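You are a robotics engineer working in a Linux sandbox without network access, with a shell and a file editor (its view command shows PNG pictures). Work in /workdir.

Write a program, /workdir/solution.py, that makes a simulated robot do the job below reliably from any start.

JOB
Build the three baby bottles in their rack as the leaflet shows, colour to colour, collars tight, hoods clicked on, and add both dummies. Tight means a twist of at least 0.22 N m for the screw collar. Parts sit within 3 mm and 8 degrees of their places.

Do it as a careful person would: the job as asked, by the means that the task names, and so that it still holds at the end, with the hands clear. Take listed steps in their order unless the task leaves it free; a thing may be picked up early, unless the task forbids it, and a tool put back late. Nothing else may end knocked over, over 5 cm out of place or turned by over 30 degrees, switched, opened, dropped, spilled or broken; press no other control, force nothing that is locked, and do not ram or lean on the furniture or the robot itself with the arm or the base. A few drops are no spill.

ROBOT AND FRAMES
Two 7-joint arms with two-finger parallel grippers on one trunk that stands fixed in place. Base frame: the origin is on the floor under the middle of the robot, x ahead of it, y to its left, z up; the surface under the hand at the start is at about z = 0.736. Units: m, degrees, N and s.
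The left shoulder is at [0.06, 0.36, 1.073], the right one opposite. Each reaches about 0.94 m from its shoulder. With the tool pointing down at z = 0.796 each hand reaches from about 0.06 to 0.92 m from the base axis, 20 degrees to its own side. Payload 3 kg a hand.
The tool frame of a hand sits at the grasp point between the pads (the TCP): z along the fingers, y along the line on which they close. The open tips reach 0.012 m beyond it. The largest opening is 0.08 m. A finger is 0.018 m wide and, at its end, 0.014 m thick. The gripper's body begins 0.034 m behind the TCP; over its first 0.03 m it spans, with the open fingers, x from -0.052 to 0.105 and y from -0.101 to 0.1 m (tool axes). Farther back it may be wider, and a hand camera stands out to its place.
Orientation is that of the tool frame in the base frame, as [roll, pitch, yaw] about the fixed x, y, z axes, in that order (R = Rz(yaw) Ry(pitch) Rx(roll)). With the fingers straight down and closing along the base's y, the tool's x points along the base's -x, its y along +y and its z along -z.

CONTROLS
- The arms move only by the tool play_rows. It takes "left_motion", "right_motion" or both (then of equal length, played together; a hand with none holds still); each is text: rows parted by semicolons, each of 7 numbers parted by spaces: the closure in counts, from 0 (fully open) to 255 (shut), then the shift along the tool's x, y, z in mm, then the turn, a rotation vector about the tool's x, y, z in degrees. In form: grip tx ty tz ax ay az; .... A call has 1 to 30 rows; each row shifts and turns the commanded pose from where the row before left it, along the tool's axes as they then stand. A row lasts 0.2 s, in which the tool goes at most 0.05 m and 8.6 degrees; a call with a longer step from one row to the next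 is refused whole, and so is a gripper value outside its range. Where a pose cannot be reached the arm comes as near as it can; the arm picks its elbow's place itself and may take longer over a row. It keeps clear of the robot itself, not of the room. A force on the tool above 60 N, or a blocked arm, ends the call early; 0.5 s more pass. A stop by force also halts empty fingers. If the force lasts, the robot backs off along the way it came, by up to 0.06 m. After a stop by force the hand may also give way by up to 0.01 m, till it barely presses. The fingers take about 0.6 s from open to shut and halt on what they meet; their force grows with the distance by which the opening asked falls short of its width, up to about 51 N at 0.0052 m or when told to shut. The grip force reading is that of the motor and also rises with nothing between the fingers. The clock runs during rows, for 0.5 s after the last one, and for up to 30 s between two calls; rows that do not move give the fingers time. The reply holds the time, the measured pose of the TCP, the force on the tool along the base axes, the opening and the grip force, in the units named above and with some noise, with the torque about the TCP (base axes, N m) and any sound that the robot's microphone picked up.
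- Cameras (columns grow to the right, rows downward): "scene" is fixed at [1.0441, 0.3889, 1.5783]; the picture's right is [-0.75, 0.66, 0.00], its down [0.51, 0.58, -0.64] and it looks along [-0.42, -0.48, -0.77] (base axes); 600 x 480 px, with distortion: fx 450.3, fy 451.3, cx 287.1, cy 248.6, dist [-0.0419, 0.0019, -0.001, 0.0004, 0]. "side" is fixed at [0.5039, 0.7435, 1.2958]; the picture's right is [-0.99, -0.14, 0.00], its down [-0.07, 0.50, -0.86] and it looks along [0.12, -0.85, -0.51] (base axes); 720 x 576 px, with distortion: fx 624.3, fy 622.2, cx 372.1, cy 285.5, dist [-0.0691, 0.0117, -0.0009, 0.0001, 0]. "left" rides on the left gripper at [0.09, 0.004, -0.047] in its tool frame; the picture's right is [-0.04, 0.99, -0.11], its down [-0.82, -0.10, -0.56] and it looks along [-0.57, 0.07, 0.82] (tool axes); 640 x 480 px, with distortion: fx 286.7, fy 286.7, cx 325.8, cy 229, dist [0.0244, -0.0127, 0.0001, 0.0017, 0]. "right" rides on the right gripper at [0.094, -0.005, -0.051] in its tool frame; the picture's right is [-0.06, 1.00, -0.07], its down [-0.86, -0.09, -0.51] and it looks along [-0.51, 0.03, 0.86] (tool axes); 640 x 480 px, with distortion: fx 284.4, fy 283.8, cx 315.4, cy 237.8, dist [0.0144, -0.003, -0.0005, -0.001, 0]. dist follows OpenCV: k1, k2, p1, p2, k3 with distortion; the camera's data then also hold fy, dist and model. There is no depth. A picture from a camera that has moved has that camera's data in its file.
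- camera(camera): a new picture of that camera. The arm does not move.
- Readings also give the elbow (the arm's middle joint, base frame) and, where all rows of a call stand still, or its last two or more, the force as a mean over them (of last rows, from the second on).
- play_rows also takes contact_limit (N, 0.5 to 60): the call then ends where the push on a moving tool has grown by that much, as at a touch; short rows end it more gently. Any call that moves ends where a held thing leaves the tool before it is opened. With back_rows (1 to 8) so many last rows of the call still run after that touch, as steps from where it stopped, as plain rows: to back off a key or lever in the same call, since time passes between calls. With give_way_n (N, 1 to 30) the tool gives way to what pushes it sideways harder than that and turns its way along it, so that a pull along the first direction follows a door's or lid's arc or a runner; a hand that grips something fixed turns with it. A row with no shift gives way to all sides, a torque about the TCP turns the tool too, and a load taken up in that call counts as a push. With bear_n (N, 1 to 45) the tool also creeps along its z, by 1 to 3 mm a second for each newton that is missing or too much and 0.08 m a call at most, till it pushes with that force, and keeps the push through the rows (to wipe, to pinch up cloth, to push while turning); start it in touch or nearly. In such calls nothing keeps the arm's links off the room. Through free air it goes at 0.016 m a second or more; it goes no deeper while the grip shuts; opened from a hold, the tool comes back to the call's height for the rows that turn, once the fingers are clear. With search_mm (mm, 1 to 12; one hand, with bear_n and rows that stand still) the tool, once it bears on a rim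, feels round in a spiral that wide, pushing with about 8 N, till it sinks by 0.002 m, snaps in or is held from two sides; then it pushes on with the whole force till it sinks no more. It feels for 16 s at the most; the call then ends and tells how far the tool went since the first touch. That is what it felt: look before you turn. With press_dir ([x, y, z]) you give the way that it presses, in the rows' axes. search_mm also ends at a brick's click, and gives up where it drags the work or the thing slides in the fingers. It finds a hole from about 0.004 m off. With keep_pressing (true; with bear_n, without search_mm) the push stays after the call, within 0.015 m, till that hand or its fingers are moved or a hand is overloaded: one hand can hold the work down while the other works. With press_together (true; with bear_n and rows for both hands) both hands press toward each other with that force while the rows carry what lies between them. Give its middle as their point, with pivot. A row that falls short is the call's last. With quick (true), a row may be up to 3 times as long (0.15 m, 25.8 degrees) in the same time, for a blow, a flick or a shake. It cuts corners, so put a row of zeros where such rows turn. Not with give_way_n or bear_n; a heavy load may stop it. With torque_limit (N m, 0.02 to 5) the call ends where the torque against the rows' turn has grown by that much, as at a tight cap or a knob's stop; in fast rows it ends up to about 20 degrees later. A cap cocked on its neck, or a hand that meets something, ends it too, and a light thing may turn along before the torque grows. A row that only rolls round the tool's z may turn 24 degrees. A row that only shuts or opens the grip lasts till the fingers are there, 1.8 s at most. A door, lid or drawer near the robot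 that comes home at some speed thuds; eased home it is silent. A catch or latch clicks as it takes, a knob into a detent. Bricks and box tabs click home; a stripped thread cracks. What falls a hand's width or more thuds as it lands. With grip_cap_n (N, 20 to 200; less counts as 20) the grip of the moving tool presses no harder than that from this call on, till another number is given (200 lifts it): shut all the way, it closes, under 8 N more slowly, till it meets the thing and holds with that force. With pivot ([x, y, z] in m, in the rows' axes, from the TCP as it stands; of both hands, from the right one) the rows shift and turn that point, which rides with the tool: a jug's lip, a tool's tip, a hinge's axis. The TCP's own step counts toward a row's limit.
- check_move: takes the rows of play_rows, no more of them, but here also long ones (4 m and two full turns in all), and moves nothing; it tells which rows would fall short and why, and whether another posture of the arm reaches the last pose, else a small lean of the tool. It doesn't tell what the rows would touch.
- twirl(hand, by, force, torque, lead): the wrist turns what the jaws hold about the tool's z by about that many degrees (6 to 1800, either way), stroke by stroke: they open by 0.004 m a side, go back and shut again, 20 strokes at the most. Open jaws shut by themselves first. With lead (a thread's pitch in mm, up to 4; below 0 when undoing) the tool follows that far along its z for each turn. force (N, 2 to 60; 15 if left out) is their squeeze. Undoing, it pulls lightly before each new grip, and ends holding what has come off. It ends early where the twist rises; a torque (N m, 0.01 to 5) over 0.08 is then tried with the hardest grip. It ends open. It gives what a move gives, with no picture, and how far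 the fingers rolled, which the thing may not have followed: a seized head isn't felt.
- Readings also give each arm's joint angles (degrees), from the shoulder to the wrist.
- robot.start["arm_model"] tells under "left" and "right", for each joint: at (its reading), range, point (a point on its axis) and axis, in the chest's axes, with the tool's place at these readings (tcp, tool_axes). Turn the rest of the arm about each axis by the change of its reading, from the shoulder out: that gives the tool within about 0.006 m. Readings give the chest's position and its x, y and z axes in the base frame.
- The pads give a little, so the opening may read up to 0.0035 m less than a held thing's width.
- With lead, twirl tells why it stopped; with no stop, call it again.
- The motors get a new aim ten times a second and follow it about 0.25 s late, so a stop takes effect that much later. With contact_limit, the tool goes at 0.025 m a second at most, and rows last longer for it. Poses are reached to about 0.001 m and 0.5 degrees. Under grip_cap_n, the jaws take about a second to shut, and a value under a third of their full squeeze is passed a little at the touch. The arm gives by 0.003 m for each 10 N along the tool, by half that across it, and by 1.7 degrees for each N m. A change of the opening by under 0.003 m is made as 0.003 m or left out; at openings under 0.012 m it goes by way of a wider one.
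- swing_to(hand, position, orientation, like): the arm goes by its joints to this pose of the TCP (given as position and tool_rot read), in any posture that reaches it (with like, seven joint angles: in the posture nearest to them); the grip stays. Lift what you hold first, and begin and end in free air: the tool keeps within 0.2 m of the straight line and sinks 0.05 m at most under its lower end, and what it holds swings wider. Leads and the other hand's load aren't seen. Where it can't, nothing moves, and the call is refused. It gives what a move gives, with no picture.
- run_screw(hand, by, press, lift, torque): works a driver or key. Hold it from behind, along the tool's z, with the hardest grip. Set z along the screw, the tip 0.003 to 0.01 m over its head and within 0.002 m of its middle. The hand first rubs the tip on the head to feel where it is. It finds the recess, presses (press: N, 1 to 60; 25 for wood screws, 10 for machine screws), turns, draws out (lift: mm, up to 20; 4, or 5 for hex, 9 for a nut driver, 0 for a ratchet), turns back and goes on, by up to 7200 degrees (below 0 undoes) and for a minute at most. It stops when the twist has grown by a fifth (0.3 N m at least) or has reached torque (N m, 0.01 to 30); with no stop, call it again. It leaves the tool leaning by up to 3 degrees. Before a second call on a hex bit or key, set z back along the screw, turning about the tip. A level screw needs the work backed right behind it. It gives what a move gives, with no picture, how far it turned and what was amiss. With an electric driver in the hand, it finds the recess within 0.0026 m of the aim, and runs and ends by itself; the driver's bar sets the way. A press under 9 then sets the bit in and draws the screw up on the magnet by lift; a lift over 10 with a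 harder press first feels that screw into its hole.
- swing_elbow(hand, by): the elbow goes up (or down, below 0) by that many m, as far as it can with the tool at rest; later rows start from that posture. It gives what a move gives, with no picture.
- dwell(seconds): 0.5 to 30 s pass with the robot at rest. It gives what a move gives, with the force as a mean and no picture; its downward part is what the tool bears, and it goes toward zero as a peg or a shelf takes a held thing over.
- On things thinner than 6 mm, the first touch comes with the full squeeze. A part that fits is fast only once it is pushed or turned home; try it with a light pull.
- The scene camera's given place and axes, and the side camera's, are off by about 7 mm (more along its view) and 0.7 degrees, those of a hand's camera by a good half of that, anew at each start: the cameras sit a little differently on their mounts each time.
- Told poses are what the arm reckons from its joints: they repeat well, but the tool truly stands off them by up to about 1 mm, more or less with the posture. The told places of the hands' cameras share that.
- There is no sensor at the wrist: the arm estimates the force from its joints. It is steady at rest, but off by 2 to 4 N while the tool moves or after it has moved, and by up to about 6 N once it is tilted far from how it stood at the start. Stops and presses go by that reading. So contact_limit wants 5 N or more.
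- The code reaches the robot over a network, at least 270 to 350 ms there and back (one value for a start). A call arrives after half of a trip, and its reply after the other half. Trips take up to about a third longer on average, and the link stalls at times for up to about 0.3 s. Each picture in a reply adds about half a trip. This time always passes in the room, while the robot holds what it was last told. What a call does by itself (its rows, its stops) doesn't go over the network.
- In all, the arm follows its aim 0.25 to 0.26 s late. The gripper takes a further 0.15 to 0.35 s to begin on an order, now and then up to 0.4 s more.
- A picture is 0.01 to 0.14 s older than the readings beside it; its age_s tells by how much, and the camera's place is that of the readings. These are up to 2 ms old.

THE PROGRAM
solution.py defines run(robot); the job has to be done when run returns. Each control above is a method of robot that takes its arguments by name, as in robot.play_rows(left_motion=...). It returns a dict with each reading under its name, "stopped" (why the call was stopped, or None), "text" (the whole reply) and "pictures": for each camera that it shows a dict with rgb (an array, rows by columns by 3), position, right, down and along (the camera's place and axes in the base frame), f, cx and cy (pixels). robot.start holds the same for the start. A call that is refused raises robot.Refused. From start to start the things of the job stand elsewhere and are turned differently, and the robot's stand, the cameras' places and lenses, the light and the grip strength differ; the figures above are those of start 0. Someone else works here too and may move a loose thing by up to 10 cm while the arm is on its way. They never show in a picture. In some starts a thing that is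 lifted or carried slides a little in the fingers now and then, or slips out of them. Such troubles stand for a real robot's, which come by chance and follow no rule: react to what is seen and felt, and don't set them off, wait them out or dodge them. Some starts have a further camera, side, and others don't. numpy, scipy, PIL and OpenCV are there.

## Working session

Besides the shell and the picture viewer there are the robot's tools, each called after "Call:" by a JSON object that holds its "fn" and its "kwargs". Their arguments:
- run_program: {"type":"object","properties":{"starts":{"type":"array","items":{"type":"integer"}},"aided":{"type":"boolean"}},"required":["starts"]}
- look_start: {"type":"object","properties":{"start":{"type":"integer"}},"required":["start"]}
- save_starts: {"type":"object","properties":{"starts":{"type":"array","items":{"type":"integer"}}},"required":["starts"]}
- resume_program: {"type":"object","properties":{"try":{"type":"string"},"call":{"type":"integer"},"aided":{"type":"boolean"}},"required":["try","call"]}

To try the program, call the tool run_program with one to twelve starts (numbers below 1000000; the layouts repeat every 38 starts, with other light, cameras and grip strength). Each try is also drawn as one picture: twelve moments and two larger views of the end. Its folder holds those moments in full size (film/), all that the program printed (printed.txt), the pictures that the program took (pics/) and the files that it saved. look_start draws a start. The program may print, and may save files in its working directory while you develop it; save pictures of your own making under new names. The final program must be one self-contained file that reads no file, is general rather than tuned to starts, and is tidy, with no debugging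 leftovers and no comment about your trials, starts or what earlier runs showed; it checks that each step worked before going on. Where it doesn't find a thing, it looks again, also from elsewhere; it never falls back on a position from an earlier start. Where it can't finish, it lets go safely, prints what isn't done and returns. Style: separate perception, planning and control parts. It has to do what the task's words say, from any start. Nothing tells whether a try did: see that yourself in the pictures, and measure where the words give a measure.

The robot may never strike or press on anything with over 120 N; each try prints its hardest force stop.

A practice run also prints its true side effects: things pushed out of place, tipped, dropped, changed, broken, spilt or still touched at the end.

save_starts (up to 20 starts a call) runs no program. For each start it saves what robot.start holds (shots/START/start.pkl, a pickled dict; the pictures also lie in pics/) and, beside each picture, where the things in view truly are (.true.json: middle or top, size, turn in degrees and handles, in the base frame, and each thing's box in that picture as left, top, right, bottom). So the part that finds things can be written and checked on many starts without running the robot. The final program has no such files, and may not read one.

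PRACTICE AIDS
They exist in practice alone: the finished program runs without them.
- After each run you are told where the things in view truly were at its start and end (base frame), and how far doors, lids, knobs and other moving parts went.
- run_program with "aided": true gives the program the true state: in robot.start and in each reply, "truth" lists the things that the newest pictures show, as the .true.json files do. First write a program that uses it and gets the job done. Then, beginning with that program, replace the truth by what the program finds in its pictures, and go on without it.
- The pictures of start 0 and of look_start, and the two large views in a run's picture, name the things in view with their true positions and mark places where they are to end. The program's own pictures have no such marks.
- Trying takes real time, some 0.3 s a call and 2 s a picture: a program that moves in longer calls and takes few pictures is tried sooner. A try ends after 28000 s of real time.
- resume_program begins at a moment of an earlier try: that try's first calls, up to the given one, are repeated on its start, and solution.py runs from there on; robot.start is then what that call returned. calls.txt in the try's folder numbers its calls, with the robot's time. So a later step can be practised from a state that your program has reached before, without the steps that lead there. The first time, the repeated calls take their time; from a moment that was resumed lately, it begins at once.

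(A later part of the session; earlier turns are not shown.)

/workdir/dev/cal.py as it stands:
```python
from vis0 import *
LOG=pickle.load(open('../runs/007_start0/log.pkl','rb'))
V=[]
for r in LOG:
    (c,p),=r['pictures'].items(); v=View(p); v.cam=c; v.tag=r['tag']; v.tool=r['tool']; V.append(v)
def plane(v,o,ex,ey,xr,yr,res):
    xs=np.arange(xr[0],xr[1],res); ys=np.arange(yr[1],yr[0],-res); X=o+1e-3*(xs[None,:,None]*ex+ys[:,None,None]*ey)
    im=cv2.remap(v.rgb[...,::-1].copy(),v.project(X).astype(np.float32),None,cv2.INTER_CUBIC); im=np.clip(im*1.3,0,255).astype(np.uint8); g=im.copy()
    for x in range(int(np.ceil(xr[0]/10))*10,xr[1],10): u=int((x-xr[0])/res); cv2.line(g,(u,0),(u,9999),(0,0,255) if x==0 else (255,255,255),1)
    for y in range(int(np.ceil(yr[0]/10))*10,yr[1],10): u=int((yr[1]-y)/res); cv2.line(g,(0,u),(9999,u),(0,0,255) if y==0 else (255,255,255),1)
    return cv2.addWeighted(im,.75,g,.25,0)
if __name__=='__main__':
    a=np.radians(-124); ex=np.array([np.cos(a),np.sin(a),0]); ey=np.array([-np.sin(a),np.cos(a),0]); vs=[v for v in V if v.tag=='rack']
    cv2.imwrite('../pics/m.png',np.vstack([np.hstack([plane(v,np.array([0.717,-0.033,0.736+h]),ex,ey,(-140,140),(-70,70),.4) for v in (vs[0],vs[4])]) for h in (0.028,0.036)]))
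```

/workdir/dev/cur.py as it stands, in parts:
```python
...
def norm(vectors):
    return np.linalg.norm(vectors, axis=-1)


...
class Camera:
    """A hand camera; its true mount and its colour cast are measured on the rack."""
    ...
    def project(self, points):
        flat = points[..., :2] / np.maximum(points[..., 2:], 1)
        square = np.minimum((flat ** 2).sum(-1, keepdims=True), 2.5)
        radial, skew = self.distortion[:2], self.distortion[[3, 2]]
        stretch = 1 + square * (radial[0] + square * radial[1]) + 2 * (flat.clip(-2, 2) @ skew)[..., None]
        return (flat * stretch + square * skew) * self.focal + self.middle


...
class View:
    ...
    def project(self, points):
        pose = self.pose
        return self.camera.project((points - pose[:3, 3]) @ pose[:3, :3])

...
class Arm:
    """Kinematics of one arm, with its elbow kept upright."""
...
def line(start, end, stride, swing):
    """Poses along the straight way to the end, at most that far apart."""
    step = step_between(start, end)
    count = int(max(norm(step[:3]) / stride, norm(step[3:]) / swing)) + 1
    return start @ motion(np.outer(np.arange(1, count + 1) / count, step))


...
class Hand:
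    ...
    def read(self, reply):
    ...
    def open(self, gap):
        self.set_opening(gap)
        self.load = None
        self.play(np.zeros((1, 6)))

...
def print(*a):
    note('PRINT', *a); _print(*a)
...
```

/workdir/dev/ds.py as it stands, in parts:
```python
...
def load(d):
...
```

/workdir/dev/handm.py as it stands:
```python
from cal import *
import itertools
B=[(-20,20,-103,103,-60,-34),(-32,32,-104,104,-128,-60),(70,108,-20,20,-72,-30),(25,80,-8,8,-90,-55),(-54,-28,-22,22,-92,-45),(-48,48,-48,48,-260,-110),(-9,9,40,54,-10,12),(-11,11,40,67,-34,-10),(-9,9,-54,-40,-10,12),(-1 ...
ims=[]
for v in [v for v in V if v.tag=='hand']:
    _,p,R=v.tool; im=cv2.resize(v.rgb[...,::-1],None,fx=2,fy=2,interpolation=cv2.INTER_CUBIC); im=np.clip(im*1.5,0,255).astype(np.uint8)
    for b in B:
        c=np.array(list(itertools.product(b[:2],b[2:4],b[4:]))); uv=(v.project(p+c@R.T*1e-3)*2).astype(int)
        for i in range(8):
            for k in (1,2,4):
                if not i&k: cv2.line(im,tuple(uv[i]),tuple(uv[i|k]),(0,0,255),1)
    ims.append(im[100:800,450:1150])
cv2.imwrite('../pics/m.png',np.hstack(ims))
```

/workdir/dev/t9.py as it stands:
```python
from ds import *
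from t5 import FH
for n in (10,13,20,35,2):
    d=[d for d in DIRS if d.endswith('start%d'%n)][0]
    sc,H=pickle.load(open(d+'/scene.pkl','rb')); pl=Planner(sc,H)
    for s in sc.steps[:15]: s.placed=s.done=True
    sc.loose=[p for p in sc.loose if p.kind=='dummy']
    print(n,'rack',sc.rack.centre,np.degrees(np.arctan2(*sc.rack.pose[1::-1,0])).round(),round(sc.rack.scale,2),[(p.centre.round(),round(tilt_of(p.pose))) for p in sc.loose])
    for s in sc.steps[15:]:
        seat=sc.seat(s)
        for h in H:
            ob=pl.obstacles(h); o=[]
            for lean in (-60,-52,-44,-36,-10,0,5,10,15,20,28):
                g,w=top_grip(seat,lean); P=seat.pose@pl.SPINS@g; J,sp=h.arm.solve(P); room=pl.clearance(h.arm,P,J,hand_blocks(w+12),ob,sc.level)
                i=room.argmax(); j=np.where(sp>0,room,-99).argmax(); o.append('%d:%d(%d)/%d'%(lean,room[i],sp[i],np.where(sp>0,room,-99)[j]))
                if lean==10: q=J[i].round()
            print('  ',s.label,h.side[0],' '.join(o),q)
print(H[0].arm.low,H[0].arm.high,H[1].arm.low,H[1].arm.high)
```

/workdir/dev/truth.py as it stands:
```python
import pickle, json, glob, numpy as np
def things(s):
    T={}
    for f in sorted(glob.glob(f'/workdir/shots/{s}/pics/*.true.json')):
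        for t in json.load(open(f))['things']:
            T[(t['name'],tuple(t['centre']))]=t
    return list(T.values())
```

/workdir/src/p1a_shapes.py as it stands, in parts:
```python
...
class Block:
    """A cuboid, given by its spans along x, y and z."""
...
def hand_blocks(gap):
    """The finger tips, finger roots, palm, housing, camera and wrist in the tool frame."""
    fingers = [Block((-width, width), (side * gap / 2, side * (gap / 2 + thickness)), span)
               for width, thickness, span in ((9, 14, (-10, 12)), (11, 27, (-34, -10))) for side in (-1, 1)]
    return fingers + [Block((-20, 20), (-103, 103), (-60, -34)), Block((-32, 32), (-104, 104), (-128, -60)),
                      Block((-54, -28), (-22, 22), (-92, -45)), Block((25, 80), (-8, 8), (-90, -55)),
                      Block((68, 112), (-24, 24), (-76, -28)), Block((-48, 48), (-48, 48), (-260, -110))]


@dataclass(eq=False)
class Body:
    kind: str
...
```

```bash
cd /workdir/dev && export OMP_NUM_THREADS=1 OPENBLAS_NUM_THREADS=1 && python3 - <<'E'
from truth import *
for s in range(38):
    T=things(s) or []
    for k in (38,76):
        T=T+things(s+k)
    r=[t for t in T if 'rack' in t['name']]
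    if not r: print(s,'?'); continue
    r=r[0]; c=1000*np.array(r['centre'][:2]); a=np.radians(r['yaw']); ex=np.array([np.cos(a),np.sin(a)]); ey=np.array([-ex[1],ex[0]]); o=[]
    for sh in((60,360),(60,-360)):
        d=c-sh; phi=np.degrees(np.arctan2(np.cross(np.append(d,0),np.append(-ey,0))[2],-ey@d))
        o.append('phi %4d posts %d %d wrist(-18) %d %d'%(phi,*[np.linalg.norm(d+x*ex-33*ey) for x in(-45,45)],*[np.linalg.norm(d+x*ex-113*ey) for x in(-45,45)]))
    print(s,c,r['yaw'],' | '.join(o))
E
cd /workdir; ls runs | head -30 | tr '\n' ' '; cd dev; python3 handm.py
```

```text
0 [717. -33.] -124.0 phi  176 posts 736 731 wrist(-18) 657 651 | phi  119 posts 758 678 wrist(-18) 727 643
1 [543. 139.] -89.0 phi -154 posts 482 523 wrist(-18) 409 457 | phi  135 posts 705 639 wrist(-18) 655 584
2 [ 603. -128.] -100.0 phi -148 posts 678 728 wrist(-18) 610 665 | phi  146 posts 590 538 wrist(-18) 529 471
3 [702.  53.] -103.0 phi -167 posts 670 691 wrist(-18) 591 614 | phi  134 posts 774 708 wrist(-18) 725 654
4 [664.  34.] -85.0 phi -146 posts 634 685 wrist(-18) 567 624 | phi  151 posts 715 671 wrist(-18) 649 600
5 [592. 127.] -173.0 phi  120 posts 604 525 wrist(-18) 574 490 | phi   54 posts 777 705 wrist(-18) 826 759
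6 [ 624. -103.] 87.0 phi   36 posts 783 731 wrist(-18) 847 800 | phi  -27 posts 630 670 wrist(-18) 705 740
7 [606.  68.] -92.0 phi -153 posts 570 611 wrist(-18) 497 545 | phi  139 posts 699 639 wrist(-18) 645 579
8 [516.  13.] -22.0 phi  -74 posts 540 625 wrist(-18) 572 653 | phi -151 posts 539 584 wrist(-18) 468 520
9 [598.  54.] -95.0 phi -155 posts 570 610 wrist(-18) 497 542 | phi  137 posts 687 624 wrist(-18) 635 566
10 [ 593. -122.] -99.0 phi -146 posts 666 717 wrist(-18) 599 656 | phi  146 posts 583 531 wrist(-18) 523 465
11 [612.  15.] -80.0 phi -137 posts 596 658 wrist(-18) 538 606 | phi  155 posts 657 619 wrist(-18) 589 545
12 [544. 103.] -88.0 phi -150 posts 497 544 wrist(-18) 427 482 | phi  138 posts 677 615 wrist(-18) 624 557
13 [ 567. -142.] -80.0 phi -125 posts 657 733 wrist(-18) 615 695 | phi  166 posts 532 510 wrist(-18) 457 431
14 [593. -27.] -103.0 phi -157 posts 611 648 wrist(-18) 537 578 | phi  135 posts 639 573 wrist(-18) 591 518
15 [ 579. -131.] -101.0 phi -147 posts 662 712 wrist(-18) 595 650 | phi  145 posts 568 514 wrist(-18) 510 449
16 [561. 145.] 30.0 phi  -36 posts 547 598 wrist(-18) 617 663 | phi -105 posts 659 747 wrist(-18) 645 735
17 [595. 178.] -116.0 phi  172 posts 540 528 wrist(-18) 462 448 | phi  108 posts 791 705 wrist(-18) 774 685
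18 [574. -17.] 156.0 phi  102 posts 675 586 wrist(-18) 668 578 | phi   32 posts 670 624 wrist(-18) 737 696
19 [ 642. -108.] -98.0 phi -149 posts 695 743 wrist(-18) 627 679 | phi  148 posts 631 582 wrist(-18) 569 514
20 [793. 134.] 103.0 phi   30 posts 818 774 wrist(-18) 887 847 | phi  -20 posts 900 931 wrist(-18) 976 1005
21 [688.  70.] -68.0 phi -133 posts 636 704 wrist(-18) 583 656 | phi  167 posts 740 720 wrist(-18) 663 641
22 [467. 202.] -3.0 phi  -71 posts 406 489 wrist(-18) 446 523 | phi -147 posts 642 692 wrist(-18) 575 631
23 [632.  70.] -79.0 phi -142 posts 587 645 wrist(-18) 525 589 | phi  154 posts 707 666 wrist(-18) 640 594
24 [583. 262.] 21.0 phi  -58 posts 513 587 wrist(-18) 565 633 | phi -118 posts 757 837 wrist(-18) 722 806
25 [593. 279.] -171.0 phi  107 posts 573 486 wrist(-18) 561 471 | phi   48 posts 887 821 wrist(-18) 942 880
26 [643. -83.] -96.0 phi -148 posts 681 729 wrist(-18) 612 666 | phi  148 posts 643 594 wrist(-18) 580 525
27 [562. -54.] 106.0 phi   55 posts 706 634 wrist(-18) 754 687 | phi  -15 posts 610 632 wrist(-18) 688 708
28 [581. 265.] -84.0 phi -163 posts 486 513 wrist(-18) 408 440 | phi  135 posts 823 758 wrist(-18) 772 702
29 [ 604. -134.] -101.0 phi -148 posts 683 732 wrist(-18) 615 668 | phi  146 posts 589 537 wrist(-18) 529 470
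30 [727.  35.] 42.0 phi  -22 posts 757 789 wrist(-18) 834 863 | phi  -78 posts 738 826 wrist(-18) 762 847
31 [721.  33.] 136.0 phi   72 posts 790 706 wrist(-18) 820 738 | phi   15 posts 813 790 wrist(-18) 889 869
32 [479. 283.] -77.0 phi -156 posts 378 417 wrist(-18) 304 350 | phi  136 posts 776 712 wrist(-18) 725 656
33 [504.  43.] 12.0 phi  -42 posts 542 600 wrist(-18) 608 660 | phi -120 posts 544 623 wrist(-18) 509 593
34 [559. 125.] -180.0 phi  115 posts 580 496 wrist(-18) 557 470 | phi   45 posts 751 688 wrist(-18) 808 750
35 [584. 256.] 97.0 phi   18 posts 580 554 wrist(-18) 655 632 | phi  -42 posts 804 863 wrist(-18) 868 923
36 [688.  80.] -177.0 phi  117 posts 714 632 wrist(-18) 687 601 | phi   57 posts 822 747 wrist(-18) 867 797
37 [732. 145.] 85.0 phi   12 posts 748 729 wrist(-18) 825 808 | phi  -41 posts 836 895 wrist(-18) 901 955
002_start1 004_start0 005_start0 007_start0 008_start0 009_start0 010_start0 011_start0 012_start0 013_start0 014_start0 015_start0 015_start32 015_start42 016_start10 016_start11 016_start13 016_start15 016_start2 016_start20 016_start22 016_start25 016_start35 016_start4 016_start73 016_start80 017_start0 017_start22 017_start25 017_start32 
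```

View /workdir/pics/m.png

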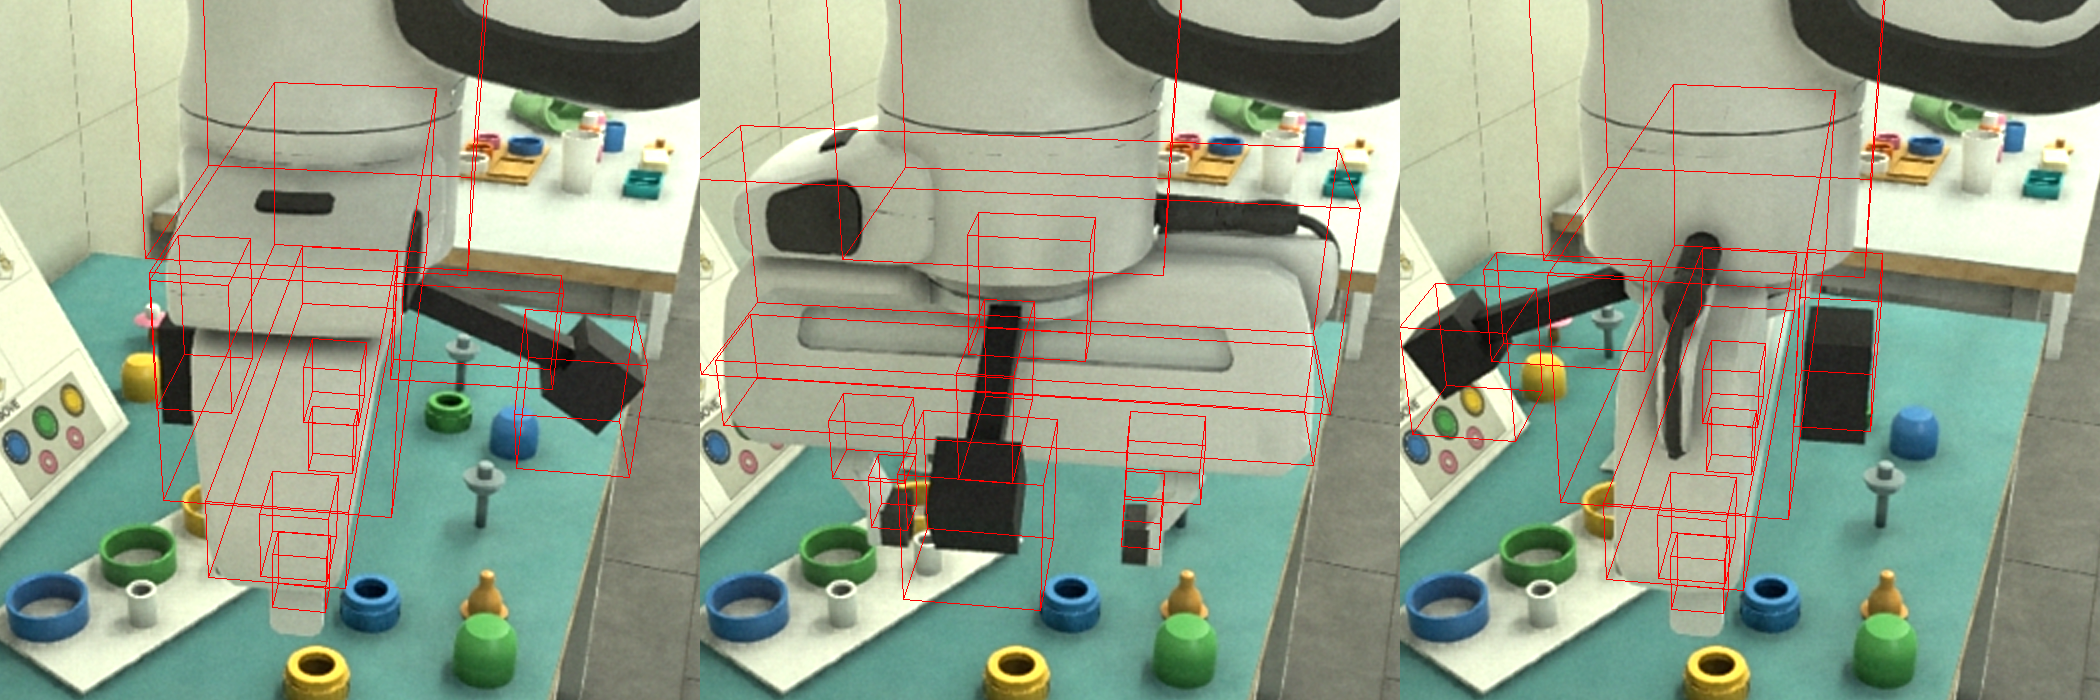

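```bash
cd /workdir/dev && export OMP_NUM_THREADS=1 OPENBLAS_NUM_THREADS=1 && cat > handm.py <<'E'
from cal import *
import itertools
B=[(-16,16,-101,100,-60,-34),(-24,24,-101,100,-92,-60),(-52,-32,-15,15,-88,-48),(-32,32,-90,-30,-140,-102)]
ims=[]
for v in [v for v in V if v.tag=='hand']:
    _,p,R=v.tool; im=cv2.resize(v.rgb[...,::-1],None,fx=2,fy=2,interpolation=cv2.INTER_CUBIC); im=np.clip(255*(im/190)**.7,0,255).astype(np.uint8)
    for b in B:
        c=np.array(list(itertools.product(b[:2],b[2:4],b[4:]))); uv=((v.project(p+c@R.T*1e-3)+.5)*2-.5).astype(int)
        for i in range(8):
            for k in (1,2,4):
                if not i&k: cv2.line(im,tuple(uv[i]),tuple(uv[i|k]),(0,0,255),1)
    for s in(-1,1):
        for x in(-9,9):
            for y in (40,54): cv2.circle(im,tuple(((v.project(p+np.array([[x,s*y,12]])@R.T*1e-3)+.5)*2-.5).astype(int)[0]),2,(255,0,0),-1)
    ims.append(im[200:760,450:1150])
cv2.imwrite('../pics/m.png',np.hstack([ims[0][:,100:660],ims[2][:,:540]]))
print([(v.tool[1],v.tool[2].round(2)) for v in V if v.tag=='hand'])
E
python3 handm.py; cat cal.py | cut -c1-200
```

```text
[(array([0.5494, 0.3502, 1.0513]), array([[-1.,  0.,  0.],
       [ 0.,  1.,  0.],
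       [-0.,  0., -1.]])), (array([0.5501, 0.3501, 1.0507]), array([[ 0.,  1., -0.],
       [ 1., -0.,  0.],
       [ 0., -0., -1.]])), (array([0.5499, 0.3501, 1.0505]), array([[ 1., -0.,  0.],
       [-0., -1., -0.],
       [ 0., -0., -1.]]))]
from vis0 import *
LOG=pickle.load(open('../runs/007_start0/log.pkl','rb'))
V=[]
for r in LOG:
    (c,p),=r['pictures'].items(); v=View(p); v.cam=c; v.tag=r['tag']; v.tool=r['tool']; V.append(v)
def plane(v,o,ex,ey,xr,yr,res):
    xs=np.arange(xr[0],xr[1],res); ys=np.arange(yr[1],yr[0],-res); X=o+1e-3*(xs[None,:,None]*ex+ys[:,None,None]*ey)
    im=cv2.remap(v.rgb[...,::-1].copy(),v.project(X).astype(np.float32),None,cv2.INTER_CUBIC); im=np.clip(im*1.3,0,255).astype(np.uint8); g=im.copy()
    for x in range(int(np.ceil(xr[0]/10))*10,xr[1],10): u=int((x-xr[0])/res); cv2.line(g,(u,0),(u,9999),(0,0,255) if x==0 else (255,255,255),1)
    for y in range(int(np.ceil(yr[0]/10))*10,yr[1],10): u=int((yr[1]-y)/res); cv2.line(g,(0,u),(9999,u),(0,0,255) if y==0 else (255,255,255),1)
    return cv2.addWeighted(im,.75,g,.25,0)
if __name__=='__main__':
    a=np.radians(-124); ex=np.array([np.cos(a),np.sin(a),0]); ey=np.array([-np.sin(a),np.cos(a),0]); vs=[v for v in V if v.tag=='rack']
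    cv2.imwrite('../pics/m.png',np.vstack([np.hstack([plane(v,np.array([0.717,-0.033,0.736+h]),ex,ey,(-140,140),(-70,70),.4) for v in (vs[0],vs[4])]) for h in (0.028,0.036)]))
```

View /workdir/pics/m.png

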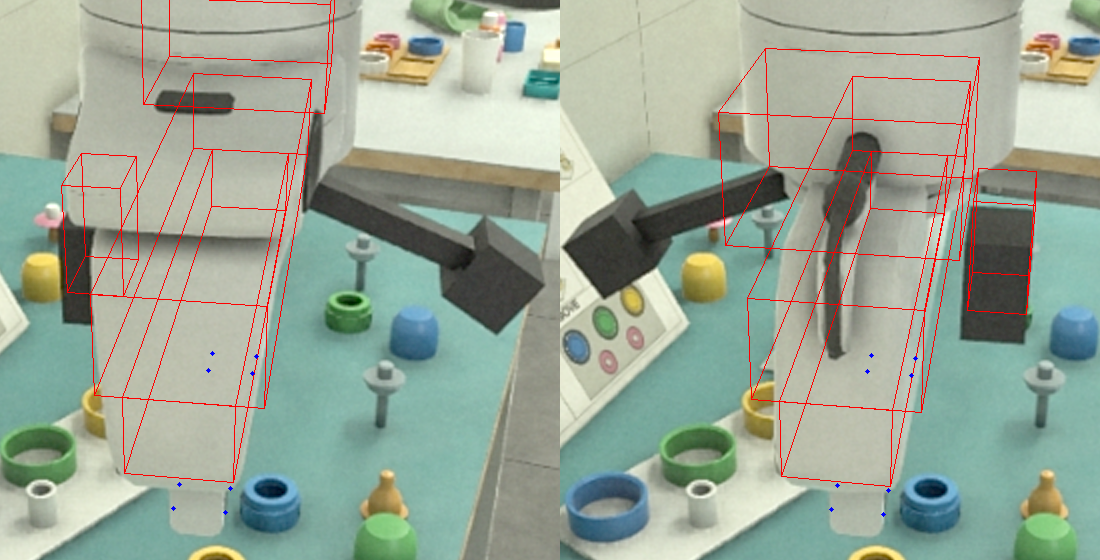

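```bash
cd /workdir && export OMP_NUM_THREADS=1 OPENBLAS_NUM_THREADS=1 && python3 - <<'E'
p='src/p1a_shapes.py'; s=open(p).read()
a=s.index("    return fingers + [Block((-20"); b=s.index("@dataclass(eq=False)\nclass Body")
s=s[:a]+'''    return fingers + [Block((-20, 20), (-103, 103), (-60, -34)), Block((-25, 25), (-104, 104), (-100, -60)),
                      Block((-33, 33), (-104, 104), (-145, -100)), Block((-53, -25), (-16, 16), (-84, -41)),
                      Block((25, 80), (-8, 8), (-90, -55)), Block((68, 112), (-24, 24), (-76, -28)),
                      Block((-46, 46), (-46, 46), (-260, -110))]


'''+s[b:]
open(p,'w').write(s)
E
cd dev; python3 - <<'E'
from ds import *
M=[]
for s in range(40):
    st=pickle.load(open(f'/workdir/shots/{s}/start.pkl','rb'))
    for h in('left','right'):
        m=Camera(st['pictures'][h],Arm(st,h).tool).mount; M.append([*m[:3,3],*m[:3,2]*100])
M=np.array(M); print(M.min(0),M.mean(0),M.max(0))
E
sed -i 's/(-60,-52,-44,-36,-10,0,5,10,15,20,28)/(-28,-20,-15,-10,-5,0,5,10,20,50,60)/' t9.py; python3 t9.py | cut -c1-190
```

```text
[ 82.84  -6.87 -51.97 -63.3   -6.81  77.13] [ 89.38  -0.3  -48.69 -56.55   1.37  82.21] [ 95.21   5.23 -44.91 -48.98   6.91  87.15]
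10 rack [ 594.08 -122.34  749.05] -99.0 0.94 [(array([ 686., -455.,  754.]), 0), (array([ 362., -488.,  753.]), 0)]
   dummy 1 l -28:14(5)/14 -20:9(2)/9 -15:6(5)/6 -10:6(11)/6 -5:4(17)/4 0:3(24)/3 5:0(17)/0 10:-2(11)/-2 20:-3(2)/-3 50:7(-29)/7 60:17(29)/17 [  41.   42.    0.  104.  -12.   25. -139.]
   dummy 1 r -28:14(-7)/-16 -20:9(0)/9 -15:6(0)/6 -10:6(3)/6 -5:4(8)/4 0:3(13)/3 5:0(8)/0 10:-2(3)/-2 20:-3(0)/-3 50:7(36)/7 60:17(14)/17 [  28.   33.    0.  123.  -21.   18. -122.]
   dummy 2 l -28:14(6)/14 -20:9(9)/9 -15:6(13)/6 -10:5(18)/5 -5:4(24)/4 0:3(31)/3 5:0(24)/0 10:-2(18)/-2 20:-3(9)/-3 50:7(-8)/7 60:17(24)/17 [  47.   49.    0.   91.  -11.   33. -134.]
   dummy 2 r -28:14(-19)/-16 -20:9(-4)/-12 -15:6(-4)/2 -10:5(-2)/-2 -5:4(2)/4 0:3(8)/3 5:0(2)/0 10:-2(-2)/-8 20:-3(-4)/-12 50:7(32)/7 60:17(16)/17 [  20.   28.    0.  133.  -25.   12. -125.]
13 rack [ 567.31 -141.55  756.78] -80.0 1.0 [(array([ 699., -466.,  761.]), 0), (array([ 498., -645.,  755.]), 60)]
   dummy 1 l -28:17(-1)/16 -20:12(12)/12 -15:10(13)/10 -10:8(15)/8 -5:7(19)/7 0:3(23)/3 5:0(19)/0 10:-1(15)/-1 20:-1(12)/-1 50:5(10)/5 60:18(26)/18 [  45.   40.    0.  105.  -17.   30. -110.
   dummy 1 r -28:17(-18)/-18 -20:12(-90)/-13 -15:10(-90)/-5 -10:8(-4)/-8 -5:7(2)/7 0:3(9)/3 5:0(2)/0 10:-1(-4)/-8 20:-1(-90)/-13 50:5(27)/5 60:18(26)/18 [  27.   26.    0.  135.  -18.   10. 
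   dummy 2 l -28:17(7)/17 -20:13(19)/13 -15:9(24)/9 -10:7(26)/7 -5:7(30)/7 0:3(30)/3 5:0(30)/0 10:-1(26)/-1 20:-1(22)/-1 50:5(20)/5 60:18(25)/18 [  50.   52.    0.   84.  -13.   41. -110.]
   dummy 2 r -28:17(-90)/-12 -20:13(-90)/-13 -15:9(-90)/-9 -10:7(-7)/-8 -5:7(0)/0 0:3(7)/3 5:0(0)/-2 10:-1(-7)/-8 20:-1(-90)/-13 50:5(-64)/5 60:18(12)/18 [  18.   24.    0.  140.  -12.    6.
20 rack [793.16 133.29 755.53] 103.0 1.04 [(array([ 792., -437.,  759.]), 0), (array([ 915., -372.,  761.]), 0)]
   dummy 1 l -28:-6(-90)/-21 -20:0(-90)/-18 -15:-12(13)/-12 -10:2(-90)/-7 -5:-11(-90)/-99 0:0(-90)/-99 5:-3(-90)/-99 10:-3(-90)/-11 20:-14(-90)/-19 50:-11(-90)/-19 60:-12(-90)/-18 [18. 78.  
   dummy 1 r -28:-8(-90)/-99 -20:-3(-90)/-99 -15:-2(-90)/-99 -10:2(-90)/-99 -5:6(-90)/-99 0:0(-90)/-99 5:-4(-90)/-99 10:-3(-90)/-99 20:-15(-90)/-99 50:-11(-90)/-99 60:-18(-90)/-99 [ 32.  76.
   dummy 2 l -28:-7(-90)/-18 -20:0(-90)/-15 -15:3(-90)/-12 -10:4(-90)/-7 -5:6(5)/6 0:0(16)/0 5:-3(5)/-3 10:-7(-90)/-9 20:-7(-90)/-15 50:-12(1)/-12 60:-9(-90)/-12 [12. 79.  0. 34.  5. 81. 30.
   dummy 2 r -28:-11(-90)/-99 -20:0(-90)/-99 -15:3(-90)/-99 -10:5(-90)/-99 -5:0(-90)/-99 0:0(-90)/-99 5:-3(-90)/-99 10:-9(-90)/-99 20:-15(-90)/-99 50:-18(-90)/-99 60:-18(-90)/-99 [ 35.  88. 
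35 rack [583.76 255.31 761.52] 97.0 0.97 [(array([ 870., -183.,  764.]), 0), (array([ 757., -200.,  758.]), 69)]
   dummy 1 l -28:5(10)/5 -20:6(16)/6 -15:7(31)/7 -10:5(28)/5 -5:4(21)/4 0:3(14)/3 5:-1(21)/-1 10:-3(28)/-3 20:-4(43)/-4 50:0(23)/0 60:-5(8)/-5 [ 14.  34.   0. 113.   6.  43.  19.]
   dummy 1 r -28:5(-90)/-17 -20:6(-90)/-11 -15:6(-90)/-9 -10:-6(-90)/-7 -5:1(-90)/-3 0:3(-90)/-99 5:-1(-90)/-3 10:-3(-90)/-10 20:-4(-90)/-19 50:-2(-90)/-12 60:-8(-90)/-12 [45. 63.  0. 54.  6
   dummy 2 l -28:-1(5)/-1 -20:0(11)/0 -15:2(11)/2 -10:2(18)/2 -5:4(19)/4 0:3(11)/3 5:-1(19)/-1 10:-3(26)/-3 20:-4(41)/-4 50:-4(32)/-4 60:-12(27)/-12 [  5.  31.   0. 118.   4.  41.  12.]
   dummy 2 r -28:-7(-90)/-17 -20:-5(-90)/-99 -15:0(-90)/-99 -10:-6(-90)/-99 -5:-3(-90)/-99 0:-15(-90)/-99 5:-3(-90)/-99 10:-3(-90)/-99 20:-4(-90)/-99 50:-11(-90)/-19 60:-13(-90)/-18 [44. 58.
2 rack [ 602.85 -128.34  755.65] -100.0 1.06 [(array([ 522., -332.,  760.]), 0), (array([ 497., -640.,  760.]), 0)]
   dummy 1 l -28:19(0)/19 -20:14(2)/14 -15:12(7)/12 -10:10(12)/10 -5:7(18)/7 0:0(25)/0 5:0(18)/0 10:0(12)/0 20:0(2)/0 50:4(12)/4 60:18(-11)/18 [  40.   42.    0.  103.  -11.   27. -140.]
   dummy 1 r -28:19(-6)/-19 -20:14(0)/14 -15:12(1)/12 -10:10(4)/10 -5:7(9)/7 0:0(15)/0 5:0(9)/0 10:0(4)/0 20:0(0)/0 50:4(20)/4 60:18(40)/18 [  28.   32.    0.  122.  -19.   19. -124.]
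   dummy 2 l -28:19(7)/19 -20:14(11)/14 -15:12(15)/12 -10:10(20)/10 -5:7(26)/7 0:0(31)/0 5:0(26)/0 10:0(20)/0 20:0(11)/0 50:4(14)/4 60:18(4)/18 [  47.   50.    0.   88.  -11.   35. -134.]
   dummy 2 r -28:19(-17)/-19 -20:14(-4)/-16 -15:12(-4)/1 -10:10(-1)/6 -5:7(3)/7 0:0(9)/0 5:0(3)/0 10:0(-1)/-10 20:0(-4)/-16 50:4(19)/4 60:18(37)/18 [  19.   26.    0.  134.  -23.   12. -128.
[-149.  -84. -149.   42. -149.   14. -194.] [149.  84. 149. 168. 149. 164. 104.] [-149.  -84. -149.   42. -149.   14. -194.] [149.  84. 149. 168. 149. 164. 104.]
```

```bash
cd /workdir && python3 - <<'E'
import pickle
st,rec=pickle.load(open('runs/018_start25/rec.pkl','rb'))
for i,(name,k,r) in enumerate(rec):
    t=r.get('time_s')
    if t and 182<t<194:
        print(i,t,{a:(b if not isinstance(b,str) else (b.count(';')+1,b[-50:])) for a,b in k.items()},r['left_position'],r['left_finger_gap'],r['stopped'],[x for x in r['text'].split('\n') if 'back' in x][:1])
        print('    ',[(x['centre'],x['tilt']) for x in r['truth'] if 'teat' in x['name'] and abs(x['centre'][0]-.664)<.02] if r.get('truth') else None)
E
```

```text
85 183.0 {'left_motion': (1, '148 0.885 0.238 -0.629 -0.000 0.100 -0.100')} [0.6638, 0.5133, 0.7846] 0.0342 None []
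     [([0.664, 0.513, 0.765], 0)]
86 185.5 {'left_motion': (1, '226 0.000 0.000 0.000 0.000 0.000 0.000'), 'grip_cap_n': 20} [0.6638, 0.5131, 0.7847] 0.0087 None []
     [([0.664, 0.513, 0.765], 0)]
87 186.5 {'left_motion': (4, '000; 226 -0.026 0.000 -15.000 -0.000 -0.000 -0.000')} [0.6636, 0.5133, 0.7873] 0.0129 stopped in row 1 (left hand): the held thing left the tool; the commanded pose is now the measured one []
     [([0.665, 0.513, 0.765], 0)]
89 191.2 {'left_motion': (14, '000; 226 -0.163 -0.163 46.666 -0.000 -0.000 -0.000')} [0.6628, 0.5129, 0.7926] 0.0087 stopped in row 14 (left hand): the force on the tool passed its limit at 110 N (the readings are from after the stop); the commanded pose is now the measured one []
     [([0.664, 0.513, 0.766], 0)]
91 192.9 {'left_motion': (1, '226 -1.340 0.038 7.752 0.198 -0.901 0.298')} [0.6652, 0.5133, 0.7909] 0.009 None []
     [([0.666, 0.513, 0.765], 0)]
```

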